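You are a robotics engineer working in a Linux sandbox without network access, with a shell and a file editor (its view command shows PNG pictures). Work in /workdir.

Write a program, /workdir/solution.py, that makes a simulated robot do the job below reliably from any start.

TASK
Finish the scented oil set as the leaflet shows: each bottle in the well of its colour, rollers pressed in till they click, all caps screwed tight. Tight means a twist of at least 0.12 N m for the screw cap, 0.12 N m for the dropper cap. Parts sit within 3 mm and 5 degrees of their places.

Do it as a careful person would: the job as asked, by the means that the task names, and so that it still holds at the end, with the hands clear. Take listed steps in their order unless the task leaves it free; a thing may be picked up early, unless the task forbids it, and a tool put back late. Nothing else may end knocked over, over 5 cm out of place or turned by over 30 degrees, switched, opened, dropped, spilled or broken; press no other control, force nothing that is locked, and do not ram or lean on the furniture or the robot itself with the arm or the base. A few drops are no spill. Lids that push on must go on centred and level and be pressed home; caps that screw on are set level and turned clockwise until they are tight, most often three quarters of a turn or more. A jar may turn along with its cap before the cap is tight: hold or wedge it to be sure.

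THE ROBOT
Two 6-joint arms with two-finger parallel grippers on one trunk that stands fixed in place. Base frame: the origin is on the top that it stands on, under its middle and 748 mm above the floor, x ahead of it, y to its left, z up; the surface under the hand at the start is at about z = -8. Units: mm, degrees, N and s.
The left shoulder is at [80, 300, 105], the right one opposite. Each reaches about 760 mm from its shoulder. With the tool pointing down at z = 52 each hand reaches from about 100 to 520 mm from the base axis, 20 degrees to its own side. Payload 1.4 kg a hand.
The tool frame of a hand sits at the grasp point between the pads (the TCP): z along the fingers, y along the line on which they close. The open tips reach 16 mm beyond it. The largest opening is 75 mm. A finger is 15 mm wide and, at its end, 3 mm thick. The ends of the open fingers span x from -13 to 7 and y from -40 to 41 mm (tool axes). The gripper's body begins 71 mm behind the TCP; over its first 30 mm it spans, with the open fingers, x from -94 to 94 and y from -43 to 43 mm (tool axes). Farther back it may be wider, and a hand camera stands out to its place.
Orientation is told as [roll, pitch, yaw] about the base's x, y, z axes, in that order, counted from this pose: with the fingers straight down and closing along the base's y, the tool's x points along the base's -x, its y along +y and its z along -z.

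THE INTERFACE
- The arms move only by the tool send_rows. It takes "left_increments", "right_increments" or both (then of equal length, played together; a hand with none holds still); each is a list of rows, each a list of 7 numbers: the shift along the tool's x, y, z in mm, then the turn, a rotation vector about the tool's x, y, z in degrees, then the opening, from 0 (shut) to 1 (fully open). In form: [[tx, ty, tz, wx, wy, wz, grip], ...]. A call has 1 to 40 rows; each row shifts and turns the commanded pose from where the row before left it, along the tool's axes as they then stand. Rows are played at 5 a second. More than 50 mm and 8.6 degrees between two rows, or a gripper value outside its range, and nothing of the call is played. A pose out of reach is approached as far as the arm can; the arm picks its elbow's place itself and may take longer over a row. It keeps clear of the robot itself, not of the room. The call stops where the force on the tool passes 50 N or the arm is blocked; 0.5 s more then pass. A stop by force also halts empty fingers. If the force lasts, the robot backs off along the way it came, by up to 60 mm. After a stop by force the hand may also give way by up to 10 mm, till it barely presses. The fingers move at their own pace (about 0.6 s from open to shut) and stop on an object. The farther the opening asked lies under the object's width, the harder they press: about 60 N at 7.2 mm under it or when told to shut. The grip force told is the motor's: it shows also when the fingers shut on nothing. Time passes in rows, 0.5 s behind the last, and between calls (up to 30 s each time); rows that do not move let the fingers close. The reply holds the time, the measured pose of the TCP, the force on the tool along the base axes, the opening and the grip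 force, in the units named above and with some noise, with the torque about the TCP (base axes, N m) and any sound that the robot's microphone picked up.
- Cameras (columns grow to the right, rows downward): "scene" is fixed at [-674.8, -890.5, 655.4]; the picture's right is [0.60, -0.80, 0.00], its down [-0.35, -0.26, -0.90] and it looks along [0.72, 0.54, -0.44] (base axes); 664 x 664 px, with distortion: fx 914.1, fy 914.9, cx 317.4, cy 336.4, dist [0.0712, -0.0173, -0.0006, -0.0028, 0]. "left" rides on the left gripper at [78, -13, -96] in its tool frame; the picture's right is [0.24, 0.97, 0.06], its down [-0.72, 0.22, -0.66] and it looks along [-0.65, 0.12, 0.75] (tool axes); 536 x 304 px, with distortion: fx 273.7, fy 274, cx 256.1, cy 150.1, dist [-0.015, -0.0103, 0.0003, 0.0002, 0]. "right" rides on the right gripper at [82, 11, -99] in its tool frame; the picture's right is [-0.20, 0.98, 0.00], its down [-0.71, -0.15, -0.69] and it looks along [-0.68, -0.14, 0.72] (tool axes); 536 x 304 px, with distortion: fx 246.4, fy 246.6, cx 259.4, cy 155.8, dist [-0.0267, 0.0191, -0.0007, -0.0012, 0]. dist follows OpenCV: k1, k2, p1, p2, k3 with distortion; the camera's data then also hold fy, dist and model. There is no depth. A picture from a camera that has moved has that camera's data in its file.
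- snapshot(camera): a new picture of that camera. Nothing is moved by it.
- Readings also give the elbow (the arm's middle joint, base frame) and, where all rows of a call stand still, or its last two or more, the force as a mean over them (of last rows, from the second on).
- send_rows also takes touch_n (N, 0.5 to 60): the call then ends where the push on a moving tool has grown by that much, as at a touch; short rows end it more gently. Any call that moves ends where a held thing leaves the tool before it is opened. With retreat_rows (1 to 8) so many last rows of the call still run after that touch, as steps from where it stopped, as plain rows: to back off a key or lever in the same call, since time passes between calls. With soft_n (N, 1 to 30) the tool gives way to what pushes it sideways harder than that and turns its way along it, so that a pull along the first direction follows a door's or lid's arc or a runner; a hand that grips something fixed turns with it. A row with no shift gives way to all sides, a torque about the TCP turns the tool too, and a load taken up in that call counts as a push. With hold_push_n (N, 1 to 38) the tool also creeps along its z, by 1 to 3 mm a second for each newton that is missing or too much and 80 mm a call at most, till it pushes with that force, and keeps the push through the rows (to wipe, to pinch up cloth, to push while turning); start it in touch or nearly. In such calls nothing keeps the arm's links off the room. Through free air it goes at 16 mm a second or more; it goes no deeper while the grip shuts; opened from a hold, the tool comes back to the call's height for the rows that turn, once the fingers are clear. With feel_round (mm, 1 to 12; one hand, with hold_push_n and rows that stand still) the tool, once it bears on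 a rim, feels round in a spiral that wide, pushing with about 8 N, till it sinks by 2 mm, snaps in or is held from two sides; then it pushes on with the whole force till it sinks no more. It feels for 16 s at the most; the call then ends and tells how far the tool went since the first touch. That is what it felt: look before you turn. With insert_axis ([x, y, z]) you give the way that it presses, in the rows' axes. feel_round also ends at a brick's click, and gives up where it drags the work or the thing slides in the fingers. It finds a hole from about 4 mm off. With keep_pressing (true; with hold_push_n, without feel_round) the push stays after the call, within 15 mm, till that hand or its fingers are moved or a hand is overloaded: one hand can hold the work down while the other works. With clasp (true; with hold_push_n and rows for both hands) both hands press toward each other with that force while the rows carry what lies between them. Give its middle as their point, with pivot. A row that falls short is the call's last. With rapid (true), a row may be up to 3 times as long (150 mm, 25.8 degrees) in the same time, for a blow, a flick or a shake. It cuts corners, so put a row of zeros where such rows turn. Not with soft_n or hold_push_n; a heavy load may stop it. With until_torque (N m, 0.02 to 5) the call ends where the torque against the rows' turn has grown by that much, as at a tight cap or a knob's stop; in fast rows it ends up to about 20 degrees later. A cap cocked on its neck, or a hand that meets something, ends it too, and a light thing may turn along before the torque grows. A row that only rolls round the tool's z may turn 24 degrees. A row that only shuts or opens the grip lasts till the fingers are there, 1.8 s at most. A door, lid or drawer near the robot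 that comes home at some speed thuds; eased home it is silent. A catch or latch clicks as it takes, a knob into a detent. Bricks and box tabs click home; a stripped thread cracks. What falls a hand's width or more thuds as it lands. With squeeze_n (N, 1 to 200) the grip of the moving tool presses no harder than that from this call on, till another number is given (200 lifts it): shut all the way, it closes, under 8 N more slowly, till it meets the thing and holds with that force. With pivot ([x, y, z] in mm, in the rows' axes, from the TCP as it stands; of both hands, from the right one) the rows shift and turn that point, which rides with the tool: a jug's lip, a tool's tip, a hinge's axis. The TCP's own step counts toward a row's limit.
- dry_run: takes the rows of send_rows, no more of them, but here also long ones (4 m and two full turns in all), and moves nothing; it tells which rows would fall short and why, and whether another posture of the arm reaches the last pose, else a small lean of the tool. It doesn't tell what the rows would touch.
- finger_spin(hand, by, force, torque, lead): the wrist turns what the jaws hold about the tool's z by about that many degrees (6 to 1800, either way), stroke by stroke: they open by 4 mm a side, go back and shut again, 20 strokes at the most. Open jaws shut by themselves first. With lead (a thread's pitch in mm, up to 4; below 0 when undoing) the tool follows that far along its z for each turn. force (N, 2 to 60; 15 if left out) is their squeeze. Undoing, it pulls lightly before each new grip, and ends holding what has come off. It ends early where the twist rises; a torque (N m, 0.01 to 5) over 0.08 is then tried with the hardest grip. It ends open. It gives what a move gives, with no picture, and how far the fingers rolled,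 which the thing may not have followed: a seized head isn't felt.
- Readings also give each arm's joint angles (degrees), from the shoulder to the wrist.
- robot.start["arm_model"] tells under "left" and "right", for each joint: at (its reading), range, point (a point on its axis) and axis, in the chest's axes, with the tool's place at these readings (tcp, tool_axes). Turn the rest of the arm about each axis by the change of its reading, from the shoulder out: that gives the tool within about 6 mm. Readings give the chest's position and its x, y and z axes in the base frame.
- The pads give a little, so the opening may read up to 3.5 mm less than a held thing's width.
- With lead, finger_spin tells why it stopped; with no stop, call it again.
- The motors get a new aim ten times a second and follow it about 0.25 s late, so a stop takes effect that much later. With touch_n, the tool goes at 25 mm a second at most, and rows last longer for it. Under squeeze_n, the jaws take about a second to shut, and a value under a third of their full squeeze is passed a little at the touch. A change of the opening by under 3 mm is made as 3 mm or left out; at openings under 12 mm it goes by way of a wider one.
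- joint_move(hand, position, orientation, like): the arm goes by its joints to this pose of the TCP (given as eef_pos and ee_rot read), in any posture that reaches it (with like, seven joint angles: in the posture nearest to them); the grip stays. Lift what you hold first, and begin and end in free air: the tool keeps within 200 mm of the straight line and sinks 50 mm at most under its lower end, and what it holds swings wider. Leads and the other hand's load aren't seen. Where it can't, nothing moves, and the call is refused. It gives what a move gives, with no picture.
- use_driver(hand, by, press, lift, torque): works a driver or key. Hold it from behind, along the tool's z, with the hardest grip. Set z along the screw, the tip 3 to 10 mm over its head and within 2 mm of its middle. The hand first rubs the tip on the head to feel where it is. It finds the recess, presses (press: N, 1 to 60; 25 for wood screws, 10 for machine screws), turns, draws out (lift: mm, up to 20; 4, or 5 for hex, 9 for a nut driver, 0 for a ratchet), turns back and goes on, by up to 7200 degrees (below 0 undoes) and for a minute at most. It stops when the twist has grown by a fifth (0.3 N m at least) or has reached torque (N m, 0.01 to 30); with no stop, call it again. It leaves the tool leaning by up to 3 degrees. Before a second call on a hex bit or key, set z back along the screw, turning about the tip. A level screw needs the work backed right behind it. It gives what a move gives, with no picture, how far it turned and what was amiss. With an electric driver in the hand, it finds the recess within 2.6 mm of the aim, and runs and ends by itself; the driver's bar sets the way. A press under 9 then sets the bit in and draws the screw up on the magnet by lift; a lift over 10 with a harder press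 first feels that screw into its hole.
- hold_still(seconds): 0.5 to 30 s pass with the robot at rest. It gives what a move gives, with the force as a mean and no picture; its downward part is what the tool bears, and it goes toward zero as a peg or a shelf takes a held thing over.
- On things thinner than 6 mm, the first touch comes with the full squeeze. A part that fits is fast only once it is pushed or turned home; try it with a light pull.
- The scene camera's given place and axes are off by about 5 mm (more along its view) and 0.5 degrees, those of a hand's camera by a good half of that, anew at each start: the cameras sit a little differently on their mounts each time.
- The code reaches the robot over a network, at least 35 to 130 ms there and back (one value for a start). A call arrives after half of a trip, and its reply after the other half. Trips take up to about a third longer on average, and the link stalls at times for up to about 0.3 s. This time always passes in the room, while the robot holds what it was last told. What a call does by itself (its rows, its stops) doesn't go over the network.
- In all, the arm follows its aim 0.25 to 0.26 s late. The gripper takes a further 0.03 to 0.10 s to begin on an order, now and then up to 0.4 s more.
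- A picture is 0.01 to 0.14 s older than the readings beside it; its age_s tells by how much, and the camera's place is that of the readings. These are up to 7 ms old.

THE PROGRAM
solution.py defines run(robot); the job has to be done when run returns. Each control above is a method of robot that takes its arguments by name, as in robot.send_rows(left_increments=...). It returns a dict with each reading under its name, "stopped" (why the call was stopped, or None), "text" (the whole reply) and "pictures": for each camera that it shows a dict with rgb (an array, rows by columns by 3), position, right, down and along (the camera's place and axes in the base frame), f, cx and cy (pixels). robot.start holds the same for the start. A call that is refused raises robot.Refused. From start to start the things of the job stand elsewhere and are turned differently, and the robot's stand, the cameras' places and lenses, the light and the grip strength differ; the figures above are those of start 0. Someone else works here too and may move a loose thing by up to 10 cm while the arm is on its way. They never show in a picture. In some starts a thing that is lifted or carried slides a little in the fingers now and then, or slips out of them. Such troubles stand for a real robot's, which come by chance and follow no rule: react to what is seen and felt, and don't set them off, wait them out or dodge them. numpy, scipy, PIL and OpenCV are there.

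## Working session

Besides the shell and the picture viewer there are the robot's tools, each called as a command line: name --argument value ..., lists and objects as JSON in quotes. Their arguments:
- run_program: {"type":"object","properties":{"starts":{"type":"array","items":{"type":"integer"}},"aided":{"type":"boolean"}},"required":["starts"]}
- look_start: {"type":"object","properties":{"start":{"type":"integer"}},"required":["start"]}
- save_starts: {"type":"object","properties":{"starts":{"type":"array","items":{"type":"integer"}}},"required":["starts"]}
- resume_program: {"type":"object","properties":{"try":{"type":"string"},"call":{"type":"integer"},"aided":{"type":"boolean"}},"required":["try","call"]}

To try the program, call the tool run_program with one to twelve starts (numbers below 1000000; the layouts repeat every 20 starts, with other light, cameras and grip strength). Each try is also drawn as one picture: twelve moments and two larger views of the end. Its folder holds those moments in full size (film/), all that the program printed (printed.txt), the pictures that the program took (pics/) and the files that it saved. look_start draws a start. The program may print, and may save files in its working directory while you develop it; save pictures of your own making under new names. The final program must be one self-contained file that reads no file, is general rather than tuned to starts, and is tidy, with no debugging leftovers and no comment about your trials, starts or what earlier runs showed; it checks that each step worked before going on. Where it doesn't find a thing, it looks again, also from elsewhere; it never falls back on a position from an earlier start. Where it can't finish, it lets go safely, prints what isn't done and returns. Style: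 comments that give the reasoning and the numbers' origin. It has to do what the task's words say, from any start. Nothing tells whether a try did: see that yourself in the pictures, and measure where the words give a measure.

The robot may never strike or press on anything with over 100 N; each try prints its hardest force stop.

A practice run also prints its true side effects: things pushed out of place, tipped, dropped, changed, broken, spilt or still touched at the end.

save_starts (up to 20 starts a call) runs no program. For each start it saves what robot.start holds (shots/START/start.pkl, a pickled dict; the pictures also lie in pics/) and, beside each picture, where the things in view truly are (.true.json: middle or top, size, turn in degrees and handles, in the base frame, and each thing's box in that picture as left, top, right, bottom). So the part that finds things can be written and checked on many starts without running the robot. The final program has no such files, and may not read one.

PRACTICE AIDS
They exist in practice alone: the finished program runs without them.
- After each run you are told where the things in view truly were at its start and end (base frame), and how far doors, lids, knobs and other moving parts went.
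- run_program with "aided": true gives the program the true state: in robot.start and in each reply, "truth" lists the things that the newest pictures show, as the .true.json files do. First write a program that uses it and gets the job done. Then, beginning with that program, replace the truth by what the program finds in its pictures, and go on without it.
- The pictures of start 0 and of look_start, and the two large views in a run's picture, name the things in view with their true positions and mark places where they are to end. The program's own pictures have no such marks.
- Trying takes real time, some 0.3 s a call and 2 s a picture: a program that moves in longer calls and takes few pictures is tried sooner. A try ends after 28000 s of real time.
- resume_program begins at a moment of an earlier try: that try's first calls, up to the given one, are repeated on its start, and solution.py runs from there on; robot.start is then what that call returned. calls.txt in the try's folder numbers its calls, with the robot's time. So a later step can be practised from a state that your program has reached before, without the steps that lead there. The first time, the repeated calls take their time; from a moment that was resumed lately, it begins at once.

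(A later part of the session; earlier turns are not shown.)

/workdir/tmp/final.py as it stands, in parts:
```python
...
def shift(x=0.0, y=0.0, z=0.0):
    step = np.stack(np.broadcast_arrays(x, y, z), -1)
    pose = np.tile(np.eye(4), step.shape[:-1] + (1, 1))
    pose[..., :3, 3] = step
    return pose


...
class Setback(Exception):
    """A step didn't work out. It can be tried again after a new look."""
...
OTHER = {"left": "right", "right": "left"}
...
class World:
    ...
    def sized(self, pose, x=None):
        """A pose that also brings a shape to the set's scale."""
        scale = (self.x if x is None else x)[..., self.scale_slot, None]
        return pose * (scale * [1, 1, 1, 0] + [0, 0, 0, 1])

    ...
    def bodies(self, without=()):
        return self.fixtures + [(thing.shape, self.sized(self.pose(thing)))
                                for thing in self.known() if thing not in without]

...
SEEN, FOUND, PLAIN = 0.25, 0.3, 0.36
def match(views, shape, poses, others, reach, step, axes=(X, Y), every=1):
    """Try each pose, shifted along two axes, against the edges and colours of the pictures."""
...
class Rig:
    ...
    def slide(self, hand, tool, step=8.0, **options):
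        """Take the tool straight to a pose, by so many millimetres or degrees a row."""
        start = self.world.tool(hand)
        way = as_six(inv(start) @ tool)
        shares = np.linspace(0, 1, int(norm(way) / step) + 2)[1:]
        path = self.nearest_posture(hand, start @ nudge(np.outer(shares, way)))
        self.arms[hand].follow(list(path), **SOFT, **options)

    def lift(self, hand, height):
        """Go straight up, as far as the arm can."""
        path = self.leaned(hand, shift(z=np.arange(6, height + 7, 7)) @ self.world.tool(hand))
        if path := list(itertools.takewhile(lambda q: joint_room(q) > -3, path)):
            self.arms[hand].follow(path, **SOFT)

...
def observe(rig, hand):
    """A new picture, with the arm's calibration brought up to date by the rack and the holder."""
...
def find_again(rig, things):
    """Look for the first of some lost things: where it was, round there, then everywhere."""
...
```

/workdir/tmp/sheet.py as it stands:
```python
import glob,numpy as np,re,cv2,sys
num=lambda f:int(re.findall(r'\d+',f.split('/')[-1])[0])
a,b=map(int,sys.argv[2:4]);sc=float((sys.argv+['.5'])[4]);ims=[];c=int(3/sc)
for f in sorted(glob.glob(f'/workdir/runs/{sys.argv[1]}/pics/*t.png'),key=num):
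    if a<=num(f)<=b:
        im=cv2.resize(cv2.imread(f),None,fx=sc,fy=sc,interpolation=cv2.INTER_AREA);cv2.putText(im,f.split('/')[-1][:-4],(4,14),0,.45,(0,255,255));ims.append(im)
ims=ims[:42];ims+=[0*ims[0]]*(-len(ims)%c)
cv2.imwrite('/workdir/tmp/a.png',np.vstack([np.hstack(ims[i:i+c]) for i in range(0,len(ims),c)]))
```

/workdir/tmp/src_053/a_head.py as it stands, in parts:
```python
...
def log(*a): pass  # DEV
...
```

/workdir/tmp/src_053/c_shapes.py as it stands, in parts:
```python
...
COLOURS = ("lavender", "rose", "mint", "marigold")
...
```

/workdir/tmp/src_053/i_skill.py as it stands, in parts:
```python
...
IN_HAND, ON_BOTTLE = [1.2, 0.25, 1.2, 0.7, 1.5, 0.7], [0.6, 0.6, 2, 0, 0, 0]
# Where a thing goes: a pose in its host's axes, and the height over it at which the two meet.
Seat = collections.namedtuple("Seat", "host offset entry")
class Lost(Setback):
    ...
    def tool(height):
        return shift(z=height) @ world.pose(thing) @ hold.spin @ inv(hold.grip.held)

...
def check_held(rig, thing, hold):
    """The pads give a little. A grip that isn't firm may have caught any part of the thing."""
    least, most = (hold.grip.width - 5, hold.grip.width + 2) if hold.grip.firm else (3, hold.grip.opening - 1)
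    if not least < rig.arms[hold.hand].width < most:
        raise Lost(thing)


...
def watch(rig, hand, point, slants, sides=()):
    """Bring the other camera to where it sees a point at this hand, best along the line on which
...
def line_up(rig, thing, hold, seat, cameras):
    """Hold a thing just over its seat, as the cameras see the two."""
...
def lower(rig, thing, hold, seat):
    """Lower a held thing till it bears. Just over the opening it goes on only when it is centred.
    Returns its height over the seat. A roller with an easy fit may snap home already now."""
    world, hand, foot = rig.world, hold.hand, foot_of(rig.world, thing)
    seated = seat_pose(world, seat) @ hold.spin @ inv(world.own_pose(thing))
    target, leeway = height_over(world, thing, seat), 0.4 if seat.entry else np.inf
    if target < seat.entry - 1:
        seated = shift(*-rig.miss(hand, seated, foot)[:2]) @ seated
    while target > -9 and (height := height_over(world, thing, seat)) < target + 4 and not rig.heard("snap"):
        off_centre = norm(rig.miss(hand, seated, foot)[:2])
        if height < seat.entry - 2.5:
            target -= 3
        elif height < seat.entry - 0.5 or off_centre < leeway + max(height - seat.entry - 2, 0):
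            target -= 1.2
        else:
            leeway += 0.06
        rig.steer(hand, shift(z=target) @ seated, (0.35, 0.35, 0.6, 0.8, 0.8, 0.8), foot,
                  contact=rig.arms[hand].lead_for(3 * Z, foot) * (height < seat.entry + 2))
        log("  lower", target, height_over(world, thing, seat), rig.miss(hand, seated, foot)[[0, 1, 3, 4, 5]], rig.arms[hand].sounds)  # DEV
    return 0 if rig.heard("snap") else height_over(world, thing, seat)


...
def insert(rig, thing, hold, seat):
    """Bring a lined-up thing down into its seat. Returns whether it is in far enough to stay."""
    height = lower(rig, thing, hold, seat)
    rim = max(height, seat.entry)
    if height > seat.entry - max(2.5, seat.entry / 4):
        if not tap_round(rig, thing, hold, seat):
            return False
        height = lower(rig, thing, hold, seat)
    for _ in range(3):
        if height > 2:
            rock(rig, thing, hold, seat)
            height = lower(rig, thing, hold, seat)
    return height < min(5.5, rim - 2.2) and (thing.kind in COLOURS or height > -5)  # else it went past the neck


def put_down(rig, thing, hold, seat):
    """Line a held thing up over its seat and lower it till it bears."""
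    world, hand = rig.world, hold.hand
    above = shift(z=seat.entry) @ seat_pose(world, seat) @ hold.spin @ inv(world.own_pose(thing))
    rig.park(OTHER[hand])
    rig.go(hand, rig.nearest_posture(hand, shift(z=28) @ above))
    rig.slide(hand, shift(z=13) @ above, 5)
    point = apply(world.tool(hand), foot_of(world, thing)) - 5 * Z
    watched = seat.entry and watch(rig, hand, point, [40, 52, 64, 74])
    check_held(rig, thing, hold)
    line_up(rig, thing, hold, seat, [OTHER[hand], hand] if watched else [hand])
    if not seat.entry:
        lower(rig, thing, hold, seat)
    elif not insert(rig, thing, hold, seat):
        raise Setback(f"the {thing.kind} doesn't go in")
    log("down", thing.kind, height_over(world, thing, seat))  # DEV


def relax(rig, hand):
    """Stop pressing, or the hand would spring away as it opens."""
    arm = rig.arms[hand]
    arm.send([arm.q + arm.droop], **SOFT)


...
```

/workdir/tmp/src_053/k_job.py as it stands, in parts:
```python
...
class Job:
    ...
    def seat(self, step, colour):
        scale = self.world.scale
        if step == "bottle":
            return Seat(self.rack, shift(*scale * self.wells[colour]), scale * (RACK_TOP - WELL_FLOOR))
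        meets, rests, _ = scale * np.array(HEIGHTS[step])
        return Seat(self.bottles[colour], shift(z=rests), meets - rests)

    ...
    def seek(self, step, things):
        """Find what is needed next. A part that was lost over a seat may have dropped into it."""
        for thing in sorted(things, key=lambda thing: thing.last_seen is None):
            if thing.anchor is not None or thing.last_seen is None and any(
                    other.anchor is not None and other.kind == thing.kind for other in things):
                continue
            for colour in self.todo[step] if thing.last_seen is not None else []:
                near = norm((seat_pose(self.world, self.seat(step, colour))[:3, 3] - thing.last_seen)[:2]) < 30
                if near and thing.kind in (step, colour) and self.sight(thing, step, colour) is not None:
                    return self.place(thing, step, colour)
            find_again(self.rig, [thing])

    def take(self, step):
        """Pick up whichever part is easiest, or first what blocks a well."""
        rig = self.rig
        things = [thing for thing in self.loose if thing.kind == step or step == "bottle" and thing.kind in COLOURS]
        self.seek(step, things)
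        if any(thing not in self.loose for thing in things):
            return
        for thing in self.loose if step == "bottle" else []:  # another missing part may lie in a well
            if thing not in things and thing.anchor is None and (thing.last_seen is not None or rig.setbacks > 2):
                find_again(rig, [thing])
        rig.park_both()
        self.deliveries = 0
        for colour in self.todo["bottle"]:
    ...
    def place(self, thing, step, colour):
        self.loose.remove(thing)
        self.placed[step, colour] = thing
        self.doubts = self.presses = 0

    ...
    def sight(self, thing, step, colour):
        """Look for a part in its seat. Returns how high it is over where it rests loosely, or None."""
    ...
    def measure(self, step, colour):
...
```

View /workdir/tmp/a.png

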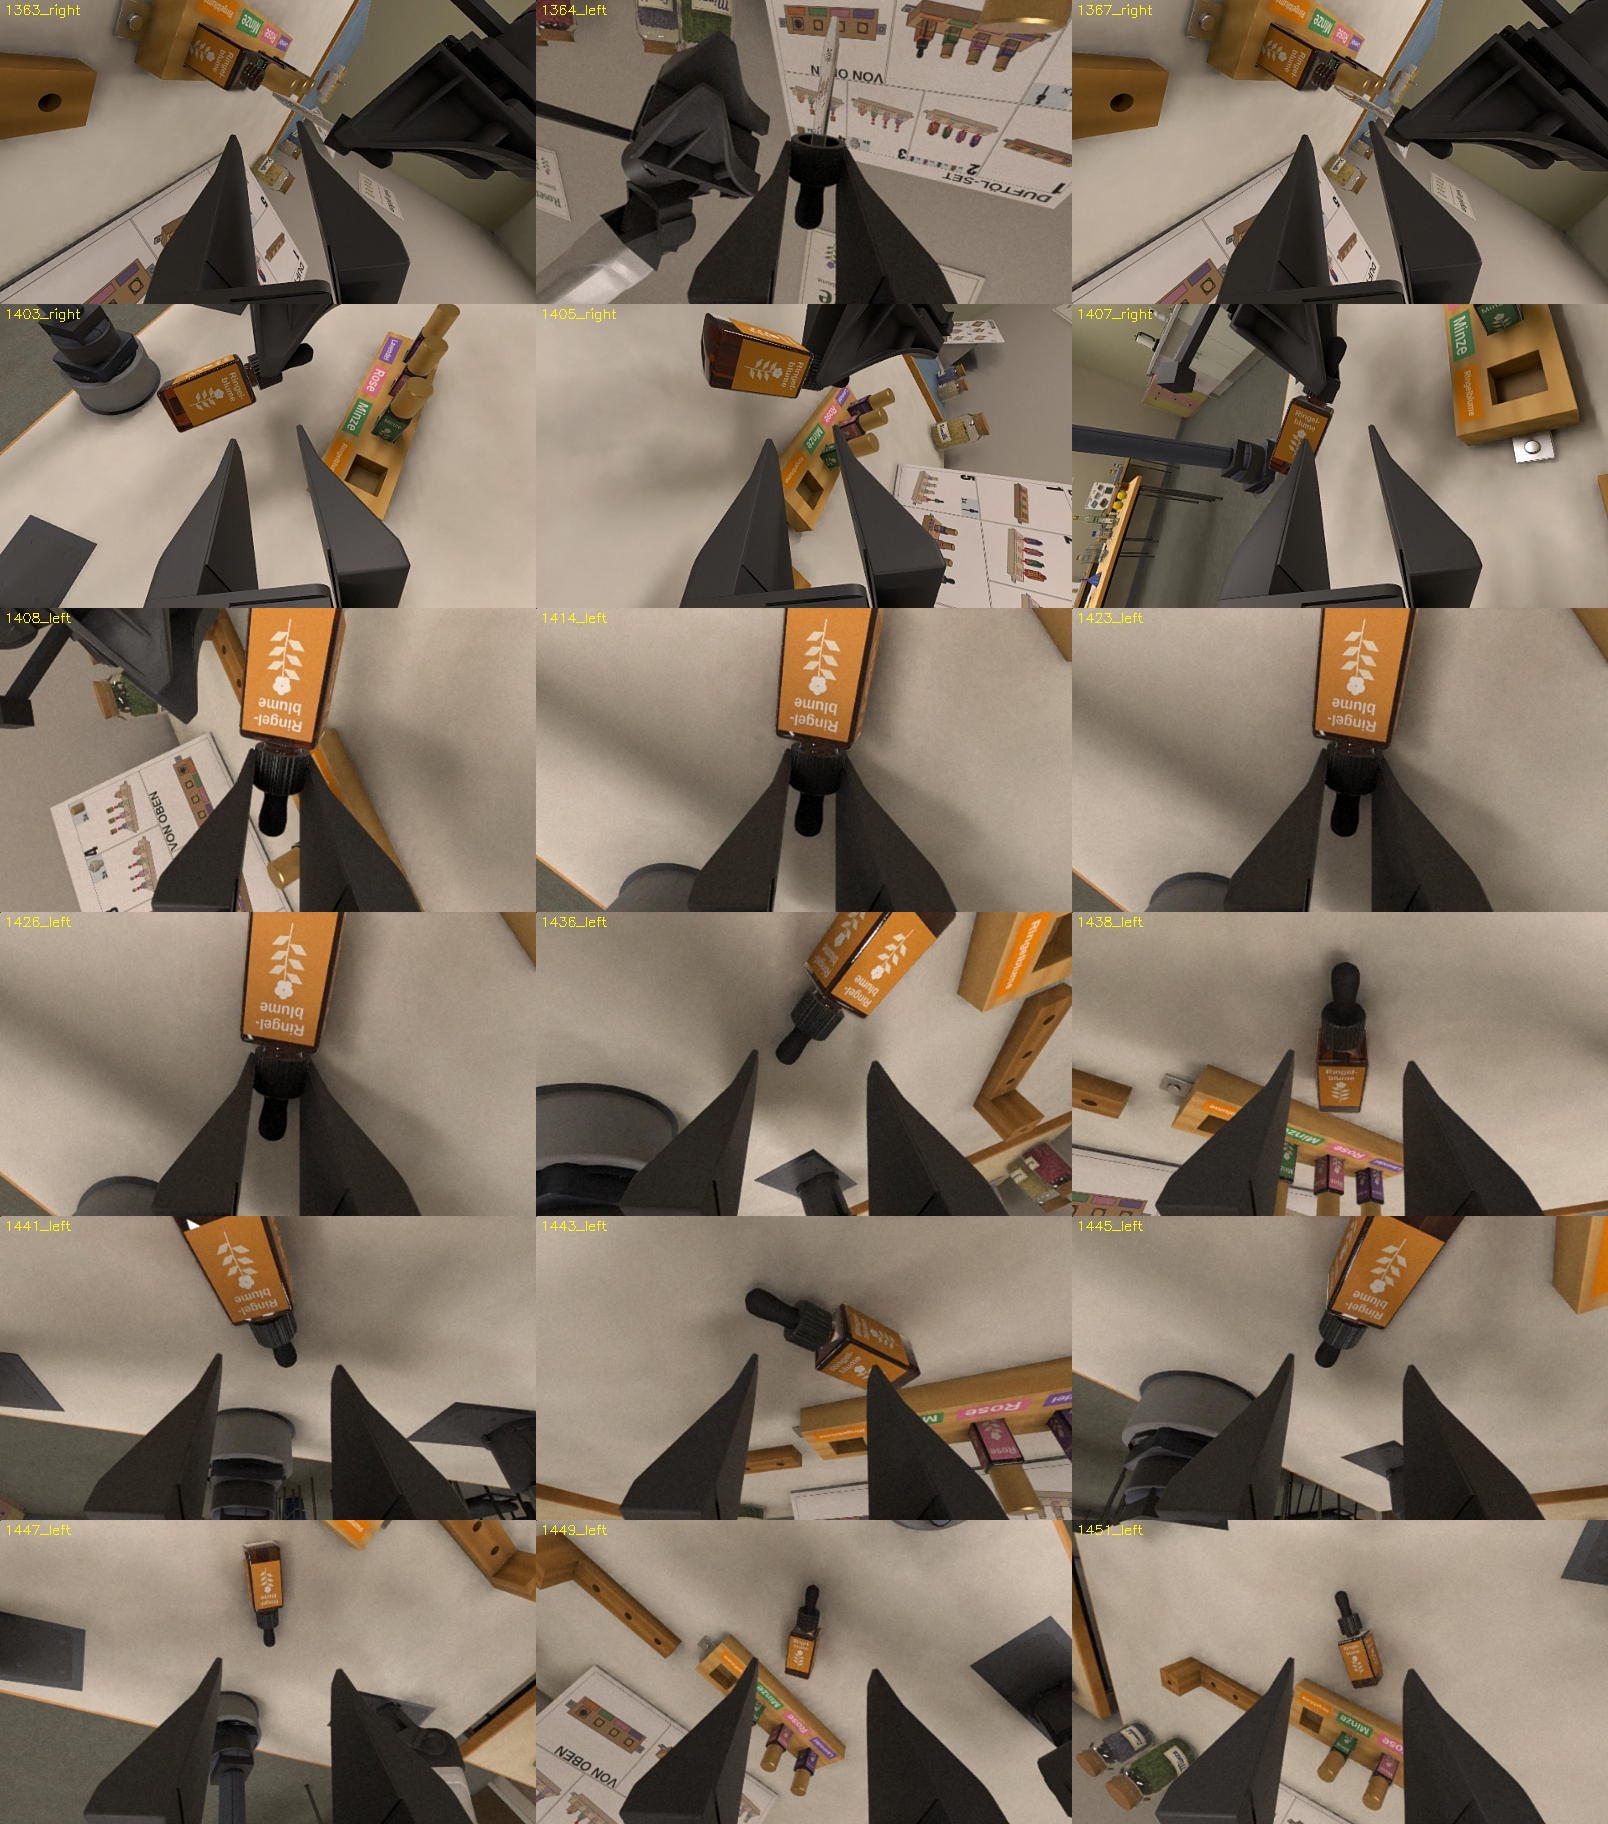

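```bash
cd /workdir && python3 - <<'E'
import glob,re,numpy as np,collections
D=collections.defaultdict(list)
for f in sorted(glob.glob('runs/0[345]*/log.txt')):
    L=open(f).read().split('\n')
    for i,l in enumerate(L):
        w=l.split()
        if len(w)==4 and w[1]=='down' and w[2] in('dropper','cap','roller'):
            m=next((x.split() for x in L[i+1:i+60] if ' measure ' in x or ' plan ' in x),None)
            if m and m[1]=='measure': D[w[2]].append((float(w[3]),float(m[4])))
        if "SETBACK" in l and "go in" in l:
            lo=[x.split() for x in L[max(0,i-4):i] if ' lower ' in x or ' tap ' in x]
            if lo and lo[-1][1]=='lower': print(f[5:-8],l[:50],lo[-1][2:4])
for k,v in D.items():
    v=np.array(v);print(k,len(v),np.percentile(v[:,0],[0,2,10,50,90,98,100]).round(1),np.percentile(v[:,1],[0,2,10,50,90,98,100]).round(1))
E
python3 - <<'E'
import itertools,glob
for d in ['053_start526','050_start515']:
    L=[l.split() for l in open(f'/workdir/runs/{d}/calls.txt')]
    print(d,[(g[0][0],len(g)) for k,g in ((k,list(g)) for k,g in itertools.groupby(L,key=lambda w:w[3])) if k=='send_rows' and len(g)>20])
E
```

```text
030_start22 1053 SETBACK the cap doesn't go in ['-11.13', '-9.45']
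034_start32 634 SETBACK the marigold doesn't go in ['8.25', '12.97']
034_start32 673 SETBACK the marigold doesn't go in ['6.14', '11.03']
034_start32 775 SETBACK the marigold doesn't go in ['0.94', '6.9']
035_start32 584 SETBACK the marigold doesn't go in ['8.1', '13.87']
035_start32 614 SETBACK the marigold doesn't go in ['8.33', '13.95']
035_start32 643 SETBACK the marigold doesn't go in ['8.14', '13.81']
035_start32 762 SETBACK the marigold doesn't go in ['9.88', '15.54']
036_start32 1162 SETBACK the roller doesn't go in ['-9.07', '-5.3']
044_start222 1448 SETBACK the dropper doesn't go in ['0.06', '6.21']
044_start226 580 SETBACK the rose doesn't go in ['7.61', '13.76']
044_start226 610 SETBACK the rose doesn't go in ['7.57', '13.32']
044_start226 685 SETBACK the rose doesn't go in ['7.26', '13.61']
044_start226 714 SETBACK the rose doesn't go in ['7.02', '13.29']
044_start226 750 SETBACK the rose doesn't go in ['7.23', '13.88']
044_start226 824 SETBACK the rose doesn't go in ['7.18', '13.19']
044_start226 859 SETBACK the rose doesn't go in ['7.46', '13.63']
044_start226 889 SETBACK the rose doesn't go in ['7.57', '13.71']
044_start226 969 SETBACK the rose doesn't go in ['8.05', '13.94']
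047_start252 808 SETBACK the roller doesn't go in ['-10.31', '-8.36']
roller 213 [-4.4 -1.3 -0.6  0.4  1.9  3.7  4.7] [-1.5 -1.1 -0.4 -0.2  0.3  1.1  2.1]
cap 196 [-3.  -2.7 -2.  -0.6  0.5  1.5  3.9] [-2.2 -1.9 -1.5 -0.2  0.7  1.4  2.6]
dropper 65 [-3.7 -3.4 -3.1 -1.7  1.4  3.5  4.7] [-3.4 -3.2 -2.6 -1.5 -0.1  0.9  1.7]
053_start526 [('260', 28), ('346', 22), ('392', 25), ('442', 22), ('547', 26), ('676', 21), ('802', 23), ('979', 30), ('1023', 105), ('1201', 88), ('1395', 92), ('1557', 34), ('1613', 32), ('1660', 98)]
050_start515 [('253', 21), ('299', 24), ('664', 72), ('809', 30), ('894', 72), ('1083', 71), ('1190', 30), ('1235', 72)]
```

```bash
cd /workdir && python3 - <<'E'
p='src/i_skill.py';s=open(p).read()
s=s.replace("    while target > -9 and (height","    while target > -12 and (height")
s=s.replace("""    return height < min(5.5, rim - 2.2) and (thing.kind in COLOURS or height > -5)  # else it went past the neck
""","""    return PAST_NECK.get(thing.kind, -np.inf) < height < min(5.5, rim - 2.2)


def has_caught(rig, hand, bottle, cameras):
    \"\"\"A part that doesn't seem to be in may have caught on its bottle all the same. Raise it by
    half the well's depth and look: if the bottle has come along, set both down again.\"\"\"
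    world, pose = rig.world, rig.world.sized(rig.world.pose(bottle))
    relax(rig, hand)
    down = world.tool(hand)
    rig.lift(hand, 12)
    views = [observe(rig, camera) for camera in cameras]
    stayed, rose = (match(views, bottle.shape, shift(z=np.arange(*heights)) @ pose, world.bodies([bottle]), 2, 0.5)
                    for heights in ((-2, 3), (6, 15)))
    log("caught", stayed.score, rose.score, (rose.pose - pose)[:3, 3], world.tool(hand)[2, 3] - down[2, 3])  # DEV
    if caught := rose.score > max(stayed.score, SEEN):
        rig.slide(hand, down, 3)
    return caught
""")
s=s.replace("""    watched = seat.entry and watch(rig, hand, point, [40, 52, 64, 74])
    check_held(rig, thing, hold)
    line_up(rig, thing, hold, seat, [OTHER[hand], hand] if watched else [hand])
    if not seat.entry:
        lower(rig, thing, hold, seat)
    elif not insert(rig, thing, hold, seat):
        raise Setback(f"the {thing.kind} doesn't go in")
""","""    cameras = [OTHER[hand], hand] if seat.entry and watch(rig, hand, point, [40, 52, 64, 74]) else [hand]
    check_held(rig, thing, hold)
    line_up(rig, thing, hold, seat, cameras)
    if not seat.entry:
        lower(rig, thing, hold, seat)
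    elif not insert(rig, thing, hold, seat):
        if thing.kind in COLOURS or not has_caught(rig, hand, seat.host, cameras):
            raise Setback(f"the {thing.kind} doesn't go in")
""")
s=s.replace("""# Where a thing goes: a pose""","""# So far under its usual rest, a part has gone down beside the neck. The rests vary by 3 mm.
PAST_NECK = {"roller": -5, "cap": -6, "dropper": -8}
# Where a thing goes: a pose""")
open(p,'w').write(s)
p='src/k_job.py';s=open(p).read()
s=s.replace("""            find_again(self.rig, [thing])

    def take(""","""            find_again(self.rig, [thing])
        if step != "bottle" and all(thing.anchor is None for thing in things):
            self.seek_on_bottles(step, max(things, key=lambda thing: thing.last_seen is not None))

    def seek_on_bottles(self, step, thing):
        \"\"\"A part that is nowhere else may be on a bottle, and may have drawn that out of its well.\"\"\"
        last_seen = thing.last_seen
        for colour in self.todo[step]:
            self.measure("bottle", colour)
            if self.sight(thing, step, colour) is not None:
                return self.place(thing, step, colour)
            thing.last_seen = last_seen

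    def take(""")
open(p,'w').write(s)
E
grep -n "RACK_TOP, \|WELL_FLOOR" src/c_shapes.py | head -3; diff -r src tmp/src_053 | grep -c '^[<>]'; python3 tmp/sheet.py 053_start524 500 800 .4
```

```text
104:WELL_X, WELL_FLOOR = 8.59, 6
126:    shape = Shape(box((-half_x, half_x), (-half_y, half_y), (0, WELL_FLOOR)), step=5)
136:        shape.line(rectangle(half, half, RACK_TOP, WELL_X, y))
40
```

View /workdir/tmp/a.png

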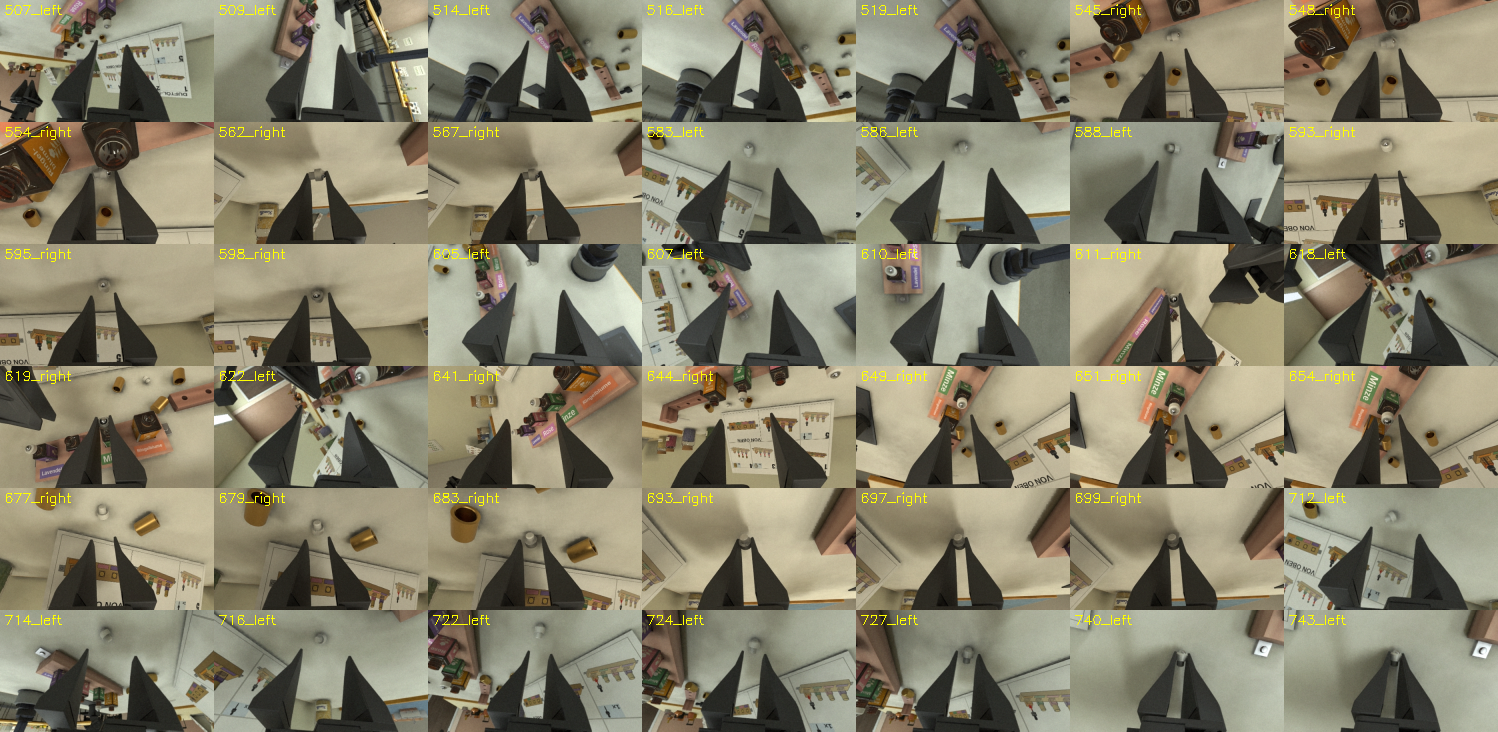

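```bash
cd /workdir && grep -n "RACK_TOP" src/c_shapes.py | head -1; dev/use
```

```text
103:RACK_HALF, RACK_TOP = (36.52, 124.86), 25.53
```

run_program --starts '[529,524,526,521]' --aided true

```text
start 529: the program ran to its end; ended at 2380 s after 1414 calls; force stops 0; side effects: none; picture: runs/054_start529/film.png
truly, at the start (base frame, mm): lavender oil bottle middle [489.0, 178.0, 35.0], turned -43.0 degrees; rose oil bottle middle [351.0, 298.0, 35.0], turned -166.0 degrees; mint oil bottle middle [474.0, 133.0, 35.0], turned 86.0 degrees; marigold oil bottle middle [621.0, 331.0, 38.0], turned -131.0 degrees; roller insert middle [358.0, -88.0, 8.0], turned -31.0 degrees; screw cap middle [397.0, 3.0, 12.0], turned -20.0 degrees; roller insert middle [182.0, 20.0, 8.0], turned -58.0 degrees; screw cap middle [255.0, 101.0, 12.0], turned -123.0 degrees; roller insert middle [400.0, 82.0, 8.0], turned -58.0 degrees; screw cap middle [124.0, -75.0, 12.0], turned -4.0 degrees; dropper cap middle [387.0, -293.0, 13.0], turned -128.0 degrees; mint jar middle [604.0, -403.0, 76.0], turned -153.0 degrees; lavender jar middle [620.0, -561.0, 67.0], turned -138.0 degrees; leaflet middle [655.0, -22.0, 141.0], turned -95.0 degrees
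truly, at the end (base frame, mm): lavender oil bottle middle [370.0, 152.0, 42.0], turned -12.0 degrees; rose oil bottle middle [359.0, 90.0, 42.0], turned 167.0 degrees; mint oil bottle middle [348.0, 27.0, 42.0], turned 77.0 degrees; marigold oil bottle middle [336.0, -35.0, 44.0], turned -100.0 degrees; screw cap middle [348.0, 27.0, 81.0], turned -14.0 degrees; screw cap middle [370.0, 152.0, 81.0], turned -79.0 degrees; screw cap middle [359.0, 90.0, 81.0], turned 33.0 degrees; dropper cap middle [336.0, -35.0, 67.0], turned 9.0 degrees; mint jar middle [604.0, -403.0, 76.0], turned -153.0 degrees; lavender jar middle [620.0, -561.0, 67.0], turned -138.0 degrees
{} 2664

start 524: the program ran to its end; ended at 2522 s after 1498 calls; force stops 0; side effects: none; picture: runs/054_start524/film.png
truly, at the start (base frame, mm): lavender oil bottle middle [437.0, 23.0, 31.0], turned 21.0 degrees; rose oil bottle middle [342.0, 124.0, 31.0], turned 13.0 degrees; mint oil bottle middle [158.0, -18.0, 31.0], turned -41.0 degrees; marigold oil bottle middle [252.0, 286.0, 33.0], turned -78.0 degrees; roller insert middle [239.0, -41.0, 4.0], turned 31.0 degrees; screw cap middle [401.0, -280.0, 8.0], turned 154.0 degrees; screw cap middle [344.0, -206.0, 8.0], turned -59.0 degrees; roller insert middle [424.0, -212.0, 4.0], turned -165.0 degrees; screw cap middle [433.0, -144.0, 8.0], turned 144.0 degrees; dropper cap middle [401.0, -470.0, 9.0], turned -157.0 degrees; leaflet middle [598.0, -114.0, 119.0], turned -103.0 degrees; mint jar middle [630.0, -487.0, 72.0], turned -48.0 degrees; camomile jar middle [693.0, 372.0, 72.0], turned -21.0 degrees; lavender jar middle [574.0, -637.0, 63.0], turned -45.0 degrees
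truly, at the end (base frame, mm): lavender oil bottle middle [303.0, 35.0, 37.0], turned 87.0 degrees; rose oil bottle middle [300.0, -26.0, 37.0], turned -5.0 degrees; marigold oil bottle middle [295.0, -148.0, 39.0], turned 176.0 degrees; screw cap middle [303.0, 35.0, 75.0], turned -33.0 degrees; screw cap middle [300.0, -26.0, 75.0], turned 5.0 degrees; screw cap middle [298.0, -87.0, 75.0], turned -94.0 degrees; dropper cap middle [295.0, -148.0, 62.0], turned -51.0 degrees; lavender jar middle [574.0, -637.0, 63.0], turned -45.0 degrees; mint jar middle [630.0, -487.0, 72.0], turned -48.0 degrees
{} 2866

start 526: the program ran to its end; ended at 2834 s after 1717 calls; force stops 0; side effects: none; picture: runs/054_start526/film.png
truly, at the start (base frame, mm): lavender oil bottle middle [232.0, 99.0, 27.0], turned 80.0 degrees; rose oil bottle middle [109.0, -16.0, 27.0], turned 26.0 degrees; mint oil bottle middle [101.0, 120.0, 27.0], turned -153.0 degrees; marigold oil bottle middle [356.0, -22.0, 29.0], turned -154.0 degrees; roller insert middle [282.0, -108.0, 10.0], turned 52.0 degrees; screw cap middle [186.0, -135.0, 5.0], turned 110.0 degrees; roller insert middle [230.0, -399.0, 0.0], turned -70.0 degrees; screw cap middle [229.0, -317.0, 5.0], turned -154.0 degrees; screw cap middle [333.0, -136.0, 4.0], turned -34.0 degrees; dropper cap middle [220.0, -185.0, 6.0], turned -99.0 degrees; leaflet middle [547.0, -174.0, 133.0], turned -89.0 degrees; camomile jar middle [656.0, 333.0, 70.0], turned -38.0 degrees; mint jar middle [618.0, -542.0, 70.0], turned -126.0 degrees
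truly, at the end (base frame, mm): lavender oil bottle middle [292.0, -43.0, 33.0], turned 85.0 degrees; rose oil bottle middle [287.0, -104.0, 33.0], turned 83.0 degrees; mint oil bottle middle [282.0, -165.0, 33.0], turned 172.0 degrees; marigold oil bottle middle [276.0, -225.0, 35.0], turned 173.0 degrees; screw cap middle [292.0, -43.0, 71.0], turned 12.0 degrees; screw cap middle [282.0, -165.0, 71.0], turned -41.0 degrees; screw cap middle [287.0, -104.0, 71.0], turned -64.0 degrees; dropper cap middle [276.0, -225.0, 58.0], turned 26.0 degrees; leaflet middle [547.0, -174.0, 133.0], turned -89.0 degrees; mint jar middle [618.0, -542.0, 70.0], turned -126.0 degrees
{} 3125

start 521: the program ran to its end; ended at 2548 s after 1486 calls; force stops 0; side effects: none; picture: runs/054_start521/film.png
truly, at the start (base frame, mm): lavender oil bottle middle [395.0, 20.0, 26.0], turned -30.0 degrees; mint oil bottle middle [203.0, 186.0, 26.0], turned 46.0 degrees; marigold oil bottle middle [219.0, 346.0, 28.0], turned 151.0 degrees; roller insert middle [298.0, -158.0, -1.0], turned 56.0 degrees; screw cap middle [25.0, -172.0, 3.0], turned -101.0 degrees; roller insert middle [153.0, 35.0, -1.0], turned 47.0 degrees; screw cap middle [270.0, -230.0, 3.0], turned -120.0 degrees; roller insert middle [396.0, -288.0, -1.0], turned -51.0 degrees; screw cap middle [403.0, -79.0, 3.0], turned 57.0 degrees; dropper cap middle [204.0, -115.0, 4.0], turned -150.0 degrees; mint jar middle [650.0, -415.0, 62.0], turned -107.0 degrees; leaflet middle [581.0, -50.0, 133.0], turned -98.0 degrees; camomile jar middle [681.0, 474.0, 62.0], turned -30.0 degrees
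truly, at the end (base frame, mm): lavender oil bottle middle [319.0, 106.0, 32.0], turned -3.0 degrees; rose oil bottle middle [316.0, 44.0, 32.0], turned -5.0 degrees; mint oil bottle middle [313.0, -17.0, 32.0], turned 85.0 degrees; marigold oil bottle middle [311.0, -78.0, 34.0], turned 85.0 degrees; screw cap middle [319.0, 106.0, 71.0], turned -47.0 degrees; screw cap middle [313.0, -17.0, 71.0], turned -13.0 degrees; screw cap middle [316.0, 44.0, 71.0], turned -17.0 degrees; dropper cap middle [311.0, -78.0, 57.0], turned -83.0 degrees
{} 2982
```

```bash
cd /workdir && cp tmp/solution_053.py solution.py; dev/sb 054; grep -h " down dropper\|measure dropper\|caught" runs/054*/log.txt; grep CHECKPOINT runs/054_start529/log.txt | tail -8; n=$(grep " down dropper" runs/054_start529/log.txt | tail -1 | cut -d' ' -f1); awk -v n=$n '$1>=n-45 && $1<=n+12' runs/054_start529/log.txt | cut -c1-130 | grep -v finger | awk 'NR<22 || NR>40'
```

```text
054_start521 1111:!no free way right
054_start524
054_start526 798:!roller has slid in fingers
054_start529 649:!roller isn't where 727:!roller doesn't go in taps22 h-0.2
1373 down dropper -1.13
1384 measure dropper marigold -0.8
1486 measure dropper marigold -8.78
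1381 down dropper -1.62
1392 measure dropper marigold -1.01
1498 measure dropper marigold -6.9
1528 down dropper -0.26
1595 down dropper -1.85
1606 measure dropper marigold -1.18
1717 measure dropper marigold -7.31
727 caught 0.4 0.21 [ 1. -1.  6.] 9.24
1253 down dropper -0.89
1327 down dropper -2.71
1338 measure dropper marigold -3.73
1414 measure dropper marigold -7.65
976 CHECKPOINT JOB cap real 1847 cpu 209
1060 CHECKPOINT JOB cap real 2011 cpu 212
1091 CHECKPOINT JOB cap real 2063 cpu 220
1145 CHECKPOINT JOB cap real 2163 cpu 229
1230 CHECKPOINT JOB dropper real 2323 cpu 232
1256 CHECKPOINT JOB dropper real 2370 cpu 241
1330 CHECKPOINT JOB dropper real 2507 cpu 253
1414 CHECKPOINT END real 2664 cpu 256
1282   inhand 0.38 0.38 [-0. -0. -0.]
1282   track right dropper [0.34 0.35 0.97] 71 2 [-0.25  0.1   0.42 -0.62  1.28 -0.  ]
1282   track left dropper [0.46 0.52 0.77] 123 23 [ 0.74 -0.09  0.72  0.17 -1.86  0.07]
1282   track left dropper [0.46 0.53 0.76] 113 4 [ 0.01  0.04 -0.18  0.09 -0.18 -0.02]
1282   track left dropper [0.42 0.49 0.73] 108 16 [ 0.11  0.06 -0.15  0.17 -0.09 -0.03]
1284 deliver [('marigold', 6)]
1289   track left marigold [0.5  0.54 0.83] 127 3 [-0.2   0.04 -0.02 -0.01 -0.02 -0.23]
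1289   track right marigold [0.51 0.6  0.73] 39 2 [ 0.18  0.06  0.01  0.01  0.08 -0.05]
1289   inhand 0.44 0.44 [0. 0. 0.]
1289   track left dropper [0.48 0.56 0.74] 93 4 [ 0.05 -0.07  0.06 -0.29  0.18  0.01]
1289   track right dropper [0.32 0.32 0.97] 72 0 [-0.    0.05  0.    0.08  0.02  0.01]
1290   settle 1 [-0.07 -0.1   1.94  0.03  0.32  0.05]
1291   track left marigold [0.47 0.52 0.82] 126 0 [-0.01  0.01 -0.    0.01 -0.   -0.04]
1291   track left dropper [0.45 0.53 0.74] 95 1 [-0.08  0.   -0.09 -0.1   0.04 -0.02]
1292   settle 1 [-0.21 -0.13  1.46  0.41  0.22 -0.33]
1293   track left marigold [0.46 0.54 0.73] 126 0 [-0.    0.    0.    0.02  0.   -0.03]
1293   track left dropper [0.49 0.57 0.75] 95 2 [-0.11  0.02 -0.18 -0.06  0.02 -0.03]
1293   settle 0 [-0.46 -0.18  1.    0.26  0.31 -0.3 ]
1294   lower 58.79 59.78 [-0.65  1.74  0.14  0.47  0.17] 
1295   lower 58.79 58.52 [ 0.6  -0.23  0.28 -0.05 -0.36] 
1296   lower 58.79 58.63 [-0.06 -0.39  0.05  0.15 -0.22] 
1316   lower 23.99 23.63 [ 0.24 -0.29  0.61  0.12  0.83] 
1317   lower 20.99 22.85 [ 0.5  -0.06  0.65  0.11  0.84] 
1318   lower 17.99 18.82 [-0.18 -0.24  0.02  0.5   0.91] 
1319   lower 14.99 14.02 [-0.08 -0.54  0.29  0.39  0.87] 
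1320   lower 11.99 8.95 [-0.11  0.57  1.3   0.11  0.8 ] 
1321   lower 8.99 8.51 [-0.45  0.05  0.7   0.23  1.15] 
1322   lower 5.99 1.71 [0.2  1.19 0.87 0.16 0.2 ] 
1323   lower 2.99 3.18 [-0.45 -0.9   0.08  0.46  0.11] 
1324   lower -0.01 2.84 [-1.   -0.34  0.07  0.47  0.28] 
1325   lower -3.01 -1.03 [ 0.13 -0.27  0.16  0.3   0.43] 
1326   lower -6.01 -2.24 [ 0.31 -1.16  0.16  0.29  0.33] 
1327   lower -9.01 -2.71 [-1.15 -0.31  0.1   1.54  0.68] 
1327 down dropper -2.71
1330 CHECKPOINT JOB dropper real 2507 cpu 253
1334   track right marigold [0.46 0.5  0.85] 160 3 [ 0.48 -0.09  0.01  0.03  0.11  0.47]
1334   track right dropper [0.38 0.41 0.86] 107 3 [ 0.39 -0.81 -3.34  0.    0.    0.01]
1336   track right marigold [0.49 0.53 0.85] 159 3 [ 0.08  0.13 -0.04 -0.03 -0.01  0.06]
1336   track right dropper [0.43 0.47 0.86] 106 5 [ 0.5   0.76 -0.47  0.    0.    0.02]
1338 measure dropper marigold -3.73
1338 stroke 39 right [ 9. 11.  8.  6.  7. 10. 12.]
```

```bash
cd /workdir && dev/sm 054_start521 1050 1250; awk '$1>=1100 && $1<=1125' runs/054_start521/log.txt | cut -c1-140 | grep -v finger | head -24; dev/use 054_start529/ck1256 && sed -i 's|^CK=|core.PAST_NECK["dropper"]=3\nCK=|' solution.py && head -5 solution.py
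```

```text
054_start521 h-6.7 1111:cap>spare r80 m2 1111:!no free way right 1119:cap>spare r-100 m4 1153:cap>lav l-68 m10 h0.5
1102   stroke 1170 160 21.9 0.05 [ 0 -1 -3  0  6  3  3 -2 -1 -6  0  0 -3  0  3  9 10  5  8 10  6 17 28 21] 
1107   track left rose [0.47 0.52 0.81] 101 7 [ 0.14  0.56 -0.05 -0.22 -0.07 -0.11]
1107   track left cap [0.4  0.45 0.78] 118 2 [-0.03 -0.12 -6.89  0.    0.   -0.05]
1109   track left rose [0.42 0.48 0.74] 98 3 [-0.06  0.07 -0.01  0.05 -0.04 -0.34]
1109   track left cap [0.54 0.61 0.78] 91 1 [ 0.01  0.36  0.13  0.    0.   -0.02]
1111 measure cap rose -6.68
1111 CHECKPOINT JOB cap real 2136 cpu 253
1111 plan cap [  24. -172.   12.] 2.08 right lean 80 slack 7 w 23 2.99 6.37 16 [184.  13.]
1111 PRINT Setback: no free way for the right arm
1111 SETBACK no free way for the right arm
1111 CHECKPOINT JOB cap real 2149 cpu 266
1113 confirm cap [  24. -172.   12.] [0.45 0.53 0.71] 78 [-2.  0. -0.] -100
1115 confirm cap [  24. -172.   12.] [0.56 0.68 0.69] 98 [ 1.  1. -0.] -100
1117 confirm cap [  24. -172.   12.] [0.54 0.61 0.77] 98 [ 1.  0. -0.] 80
1117   stands 0.48 2.18 97
1117   track right cap [0.54 0.61 0.77] 98 0 [ 0.07  0.28  0.02  0.72  0.   -0.  ]
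1117   track right cap [0.51 0.6  0.72] 110 2 [-0.04  0.06  0.25  0.11  0.   -0.  ]
1117   track right cap [0.41 0.49 0.71] 83 18 [-0.23  0.76  0.08 -0.09 -0.    0.  ]
1117   ends 0.0
1119 plan cap [  24. -172.   12.] 3.81 right lean -100 slack 7 w 23 3.13 6.58 16 [168. -13.]
1122   track right cap [0.49 0.56 0.77] 110 1 [ 0.04 -1.4   1.63 -0.18  0.    0.  ]
1122   ends 0.0
1124   track right cap [0.52 0.59 0.77] 106 0 [ 0.01  0.87  0.39  0.3   0.   -0.  ]
1124   ends 0.0
import sys;sys.path[:0]=['/workdir/build','/workdir/dev']
from go import *
core.PAST_NECK["dropper"]=3
CK='054_start529/ck1256.pkl'
UNTIL=None
```

resume_program --try "054_start529" --call 1256 --aided true

```text
start 529: the program ran to its end; ended at 2387 s after 165 calls; force stops 0; side effects: none; picture: runs/055_start529/film.png
truly, at the start (base frame, mm): lavender oil bottle middle [489.0, 178.0, 35.0], turned -43.0 degrees; rose oil bottle middle [351.0, 298.0, 35.0], turned -166.0 degrees; mint oil bottle middle [474.0, 133.0, 35.0], turned 86.0 degrees; marigold oil bottle middle [621.0, 331.0, 38.0], turned -131.0 degrees; roller insert middle [358.0, -88.0, 8.0], turned -31.0 degrees; screw cap middle [397.0, 3.0, 12.0], turned -20.0 degrees; roller insert middle [182.0, 20.0, 8.0], turned -58.0 degrees; screw cap middle [255.0, 101.0, 12.0], turned -123.0 degrees; roller insert middle [400.0, 82.0, 8.0], turned -58.0 degrees; screw cap middle [124.0, -75.0, 12.0], turned -4.0 degrees; dropper cap middle [387.0, -293.0, 13.0], turned -128.0 degrees; mint jar middle [604.0, -403.0, 76.0], turned -153.0 degrees; lavender jar middle [620.0, -561.0, 67.0], turned -138.0 degrees; leaflet middle [655.0, -22.0, 141.0], turned -95.0 degrees
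truly, at the end (base frame, mm): lavender oil bottle middle [370.0, 152.0, 42.0], turned -12.0 degrees; rose oil bottle middle [359.0, 90.0, 42.0], turned 167.0 degrees; mint oil bottle middle [348.0, 27.0, 42.0], turned 77.0 degrees; marigold oil bottle middle [337.0, -35.0, 44.0], turned -102.0 degrees; screw cap middle [348.0, 27.0, 81.0], turned -14.0 degrees; screw cap middle [370.0, 152.0, 81.0], turned -79.0 degrees; screw cap middle [359.0, 90.0, 81.0], turned 33.0 degrees; dropper cap middle [337.0, -35.0, 67.0], turned 8.0 degrees; mint jar middle [604.0, -403.0, 76.0], turned -153.0 degrees; lavender jar middle [620.0, -561.0, 67.0], turned -138.0 degrees
{} 200
```

```bash
cd /workdir && grep -E "caught|SETBACK|measure|down|stroke" runs/055_start529/log.txt | cut -c1-170; dev/use 054_start529/ck1256 && python3 - <<'E'
s=open('/workdir/solution.py').read()
s=s.replace("CK=","""core.PAST_NECK["dropper"]=3
def hc(*a):
    core.PAST_NECK["dropper"]=-8;return False
core.has_caught=hc
CK=""",1)
open('/workdir/solution.py','w').write(s)
E
```

```text
69 caught 0.47 0.5 [ 0.  -0.5  8. ] 6.73
70 down dropper -0.86
81 measure dropper marigold -3.04
81 stroke 39 right [ 9. 11.  8.  6.  7. 10. 12.]
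103   stroke 0 228 25.0 0.05  
118   stroke 228 228 25.4 0.05  
134   stroke 456 228 25.0 0.06  
156   stroke 684 208 25.4 0.06 [ 2  1 -3  0  3  1  1 -1 -3  0  3  0 -3  0 -1 10 13 10 12 15 11 15 16 46] 
165 measure dropper marigold -7.74
```

resume_program --try "054_start529" --call 1256 --aided true

```text
start 529: the program ran to its end; ended at 3671 s after 780 calls; force stops 0; side effects: none; picture: runs/056_start529/film.png
truly, at the start (base frame, mm): lavender oil bottle middle [489.0, 178.0, 35.0], turned -43.0 degrees; rose oil bottle middle [351.0, 298.0, 35.0], turned -166.0 degrees; mint oil bottle middle [474.0, 133.0, 35.0], turned 86.0 degrees; marigold oil bottle middle [621.0, 331.0, 38.0], turned -131.0 degrees; roller insert middle [358.0, -88.0, 8.0], turned -31.0 degrees; screw cap middle [397.0, 3.0, 12.0], turned -20.0 degrees; roller insert middle [182.0, 20.0, 8.0], turned -58.0 degrees; screw cap middle [255.0, 101.0, 12.0], turned -123.0 degrees; roller insert middle [400.0, 82.0, 8.0], turned -58.0 degrees; screw cap middle [124.0, -75.0, 12.0], turned -4.0 degrees; dropper cap middle [387.0, -293.0, 13.0], turned -128.0 degrees; mint jar middle [604.0, -403.0, 76.0], turned -153.0 degrees; lavender jar middle [620.0, -561.0, 67.0], turned -138.0 degrees; leaflet middle [655.0, -22.0, 141.0], turned -95.0 degrees
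truly, at the end (base frame, mm): lavender oil bottle middle [370.0, 152.0, 42.0], turned -12.0 degrees; rose oil bottle middle [359.0, 90.0, 42.0], turned 167.0 degrees; mint oil bottle middle [348.0, 27.0, 42.0], turned 77.0 degrees; marigold oil bottle middle [337.0, -35.0, 44.0], turned -102.0 degrees; screw cap middle [348.0, 27.0, 81.0], turned -14.0 degrees; screw cap middle [370.0, 152.0, 81.0], turned -79.0 degrees; screw cap middle [359.0, 90.0, 81.0], turned 33.0 degrees; dropper cap middle [337.0, -35.0, 67.0], turned 120.0 degrees; mint jar middle [604.0, -403.0, 76.0], turned -153.0 degrees; lavender jar middle [620.0, -561.0, 67.0], turned -138.0 degrees
{} 1199
```

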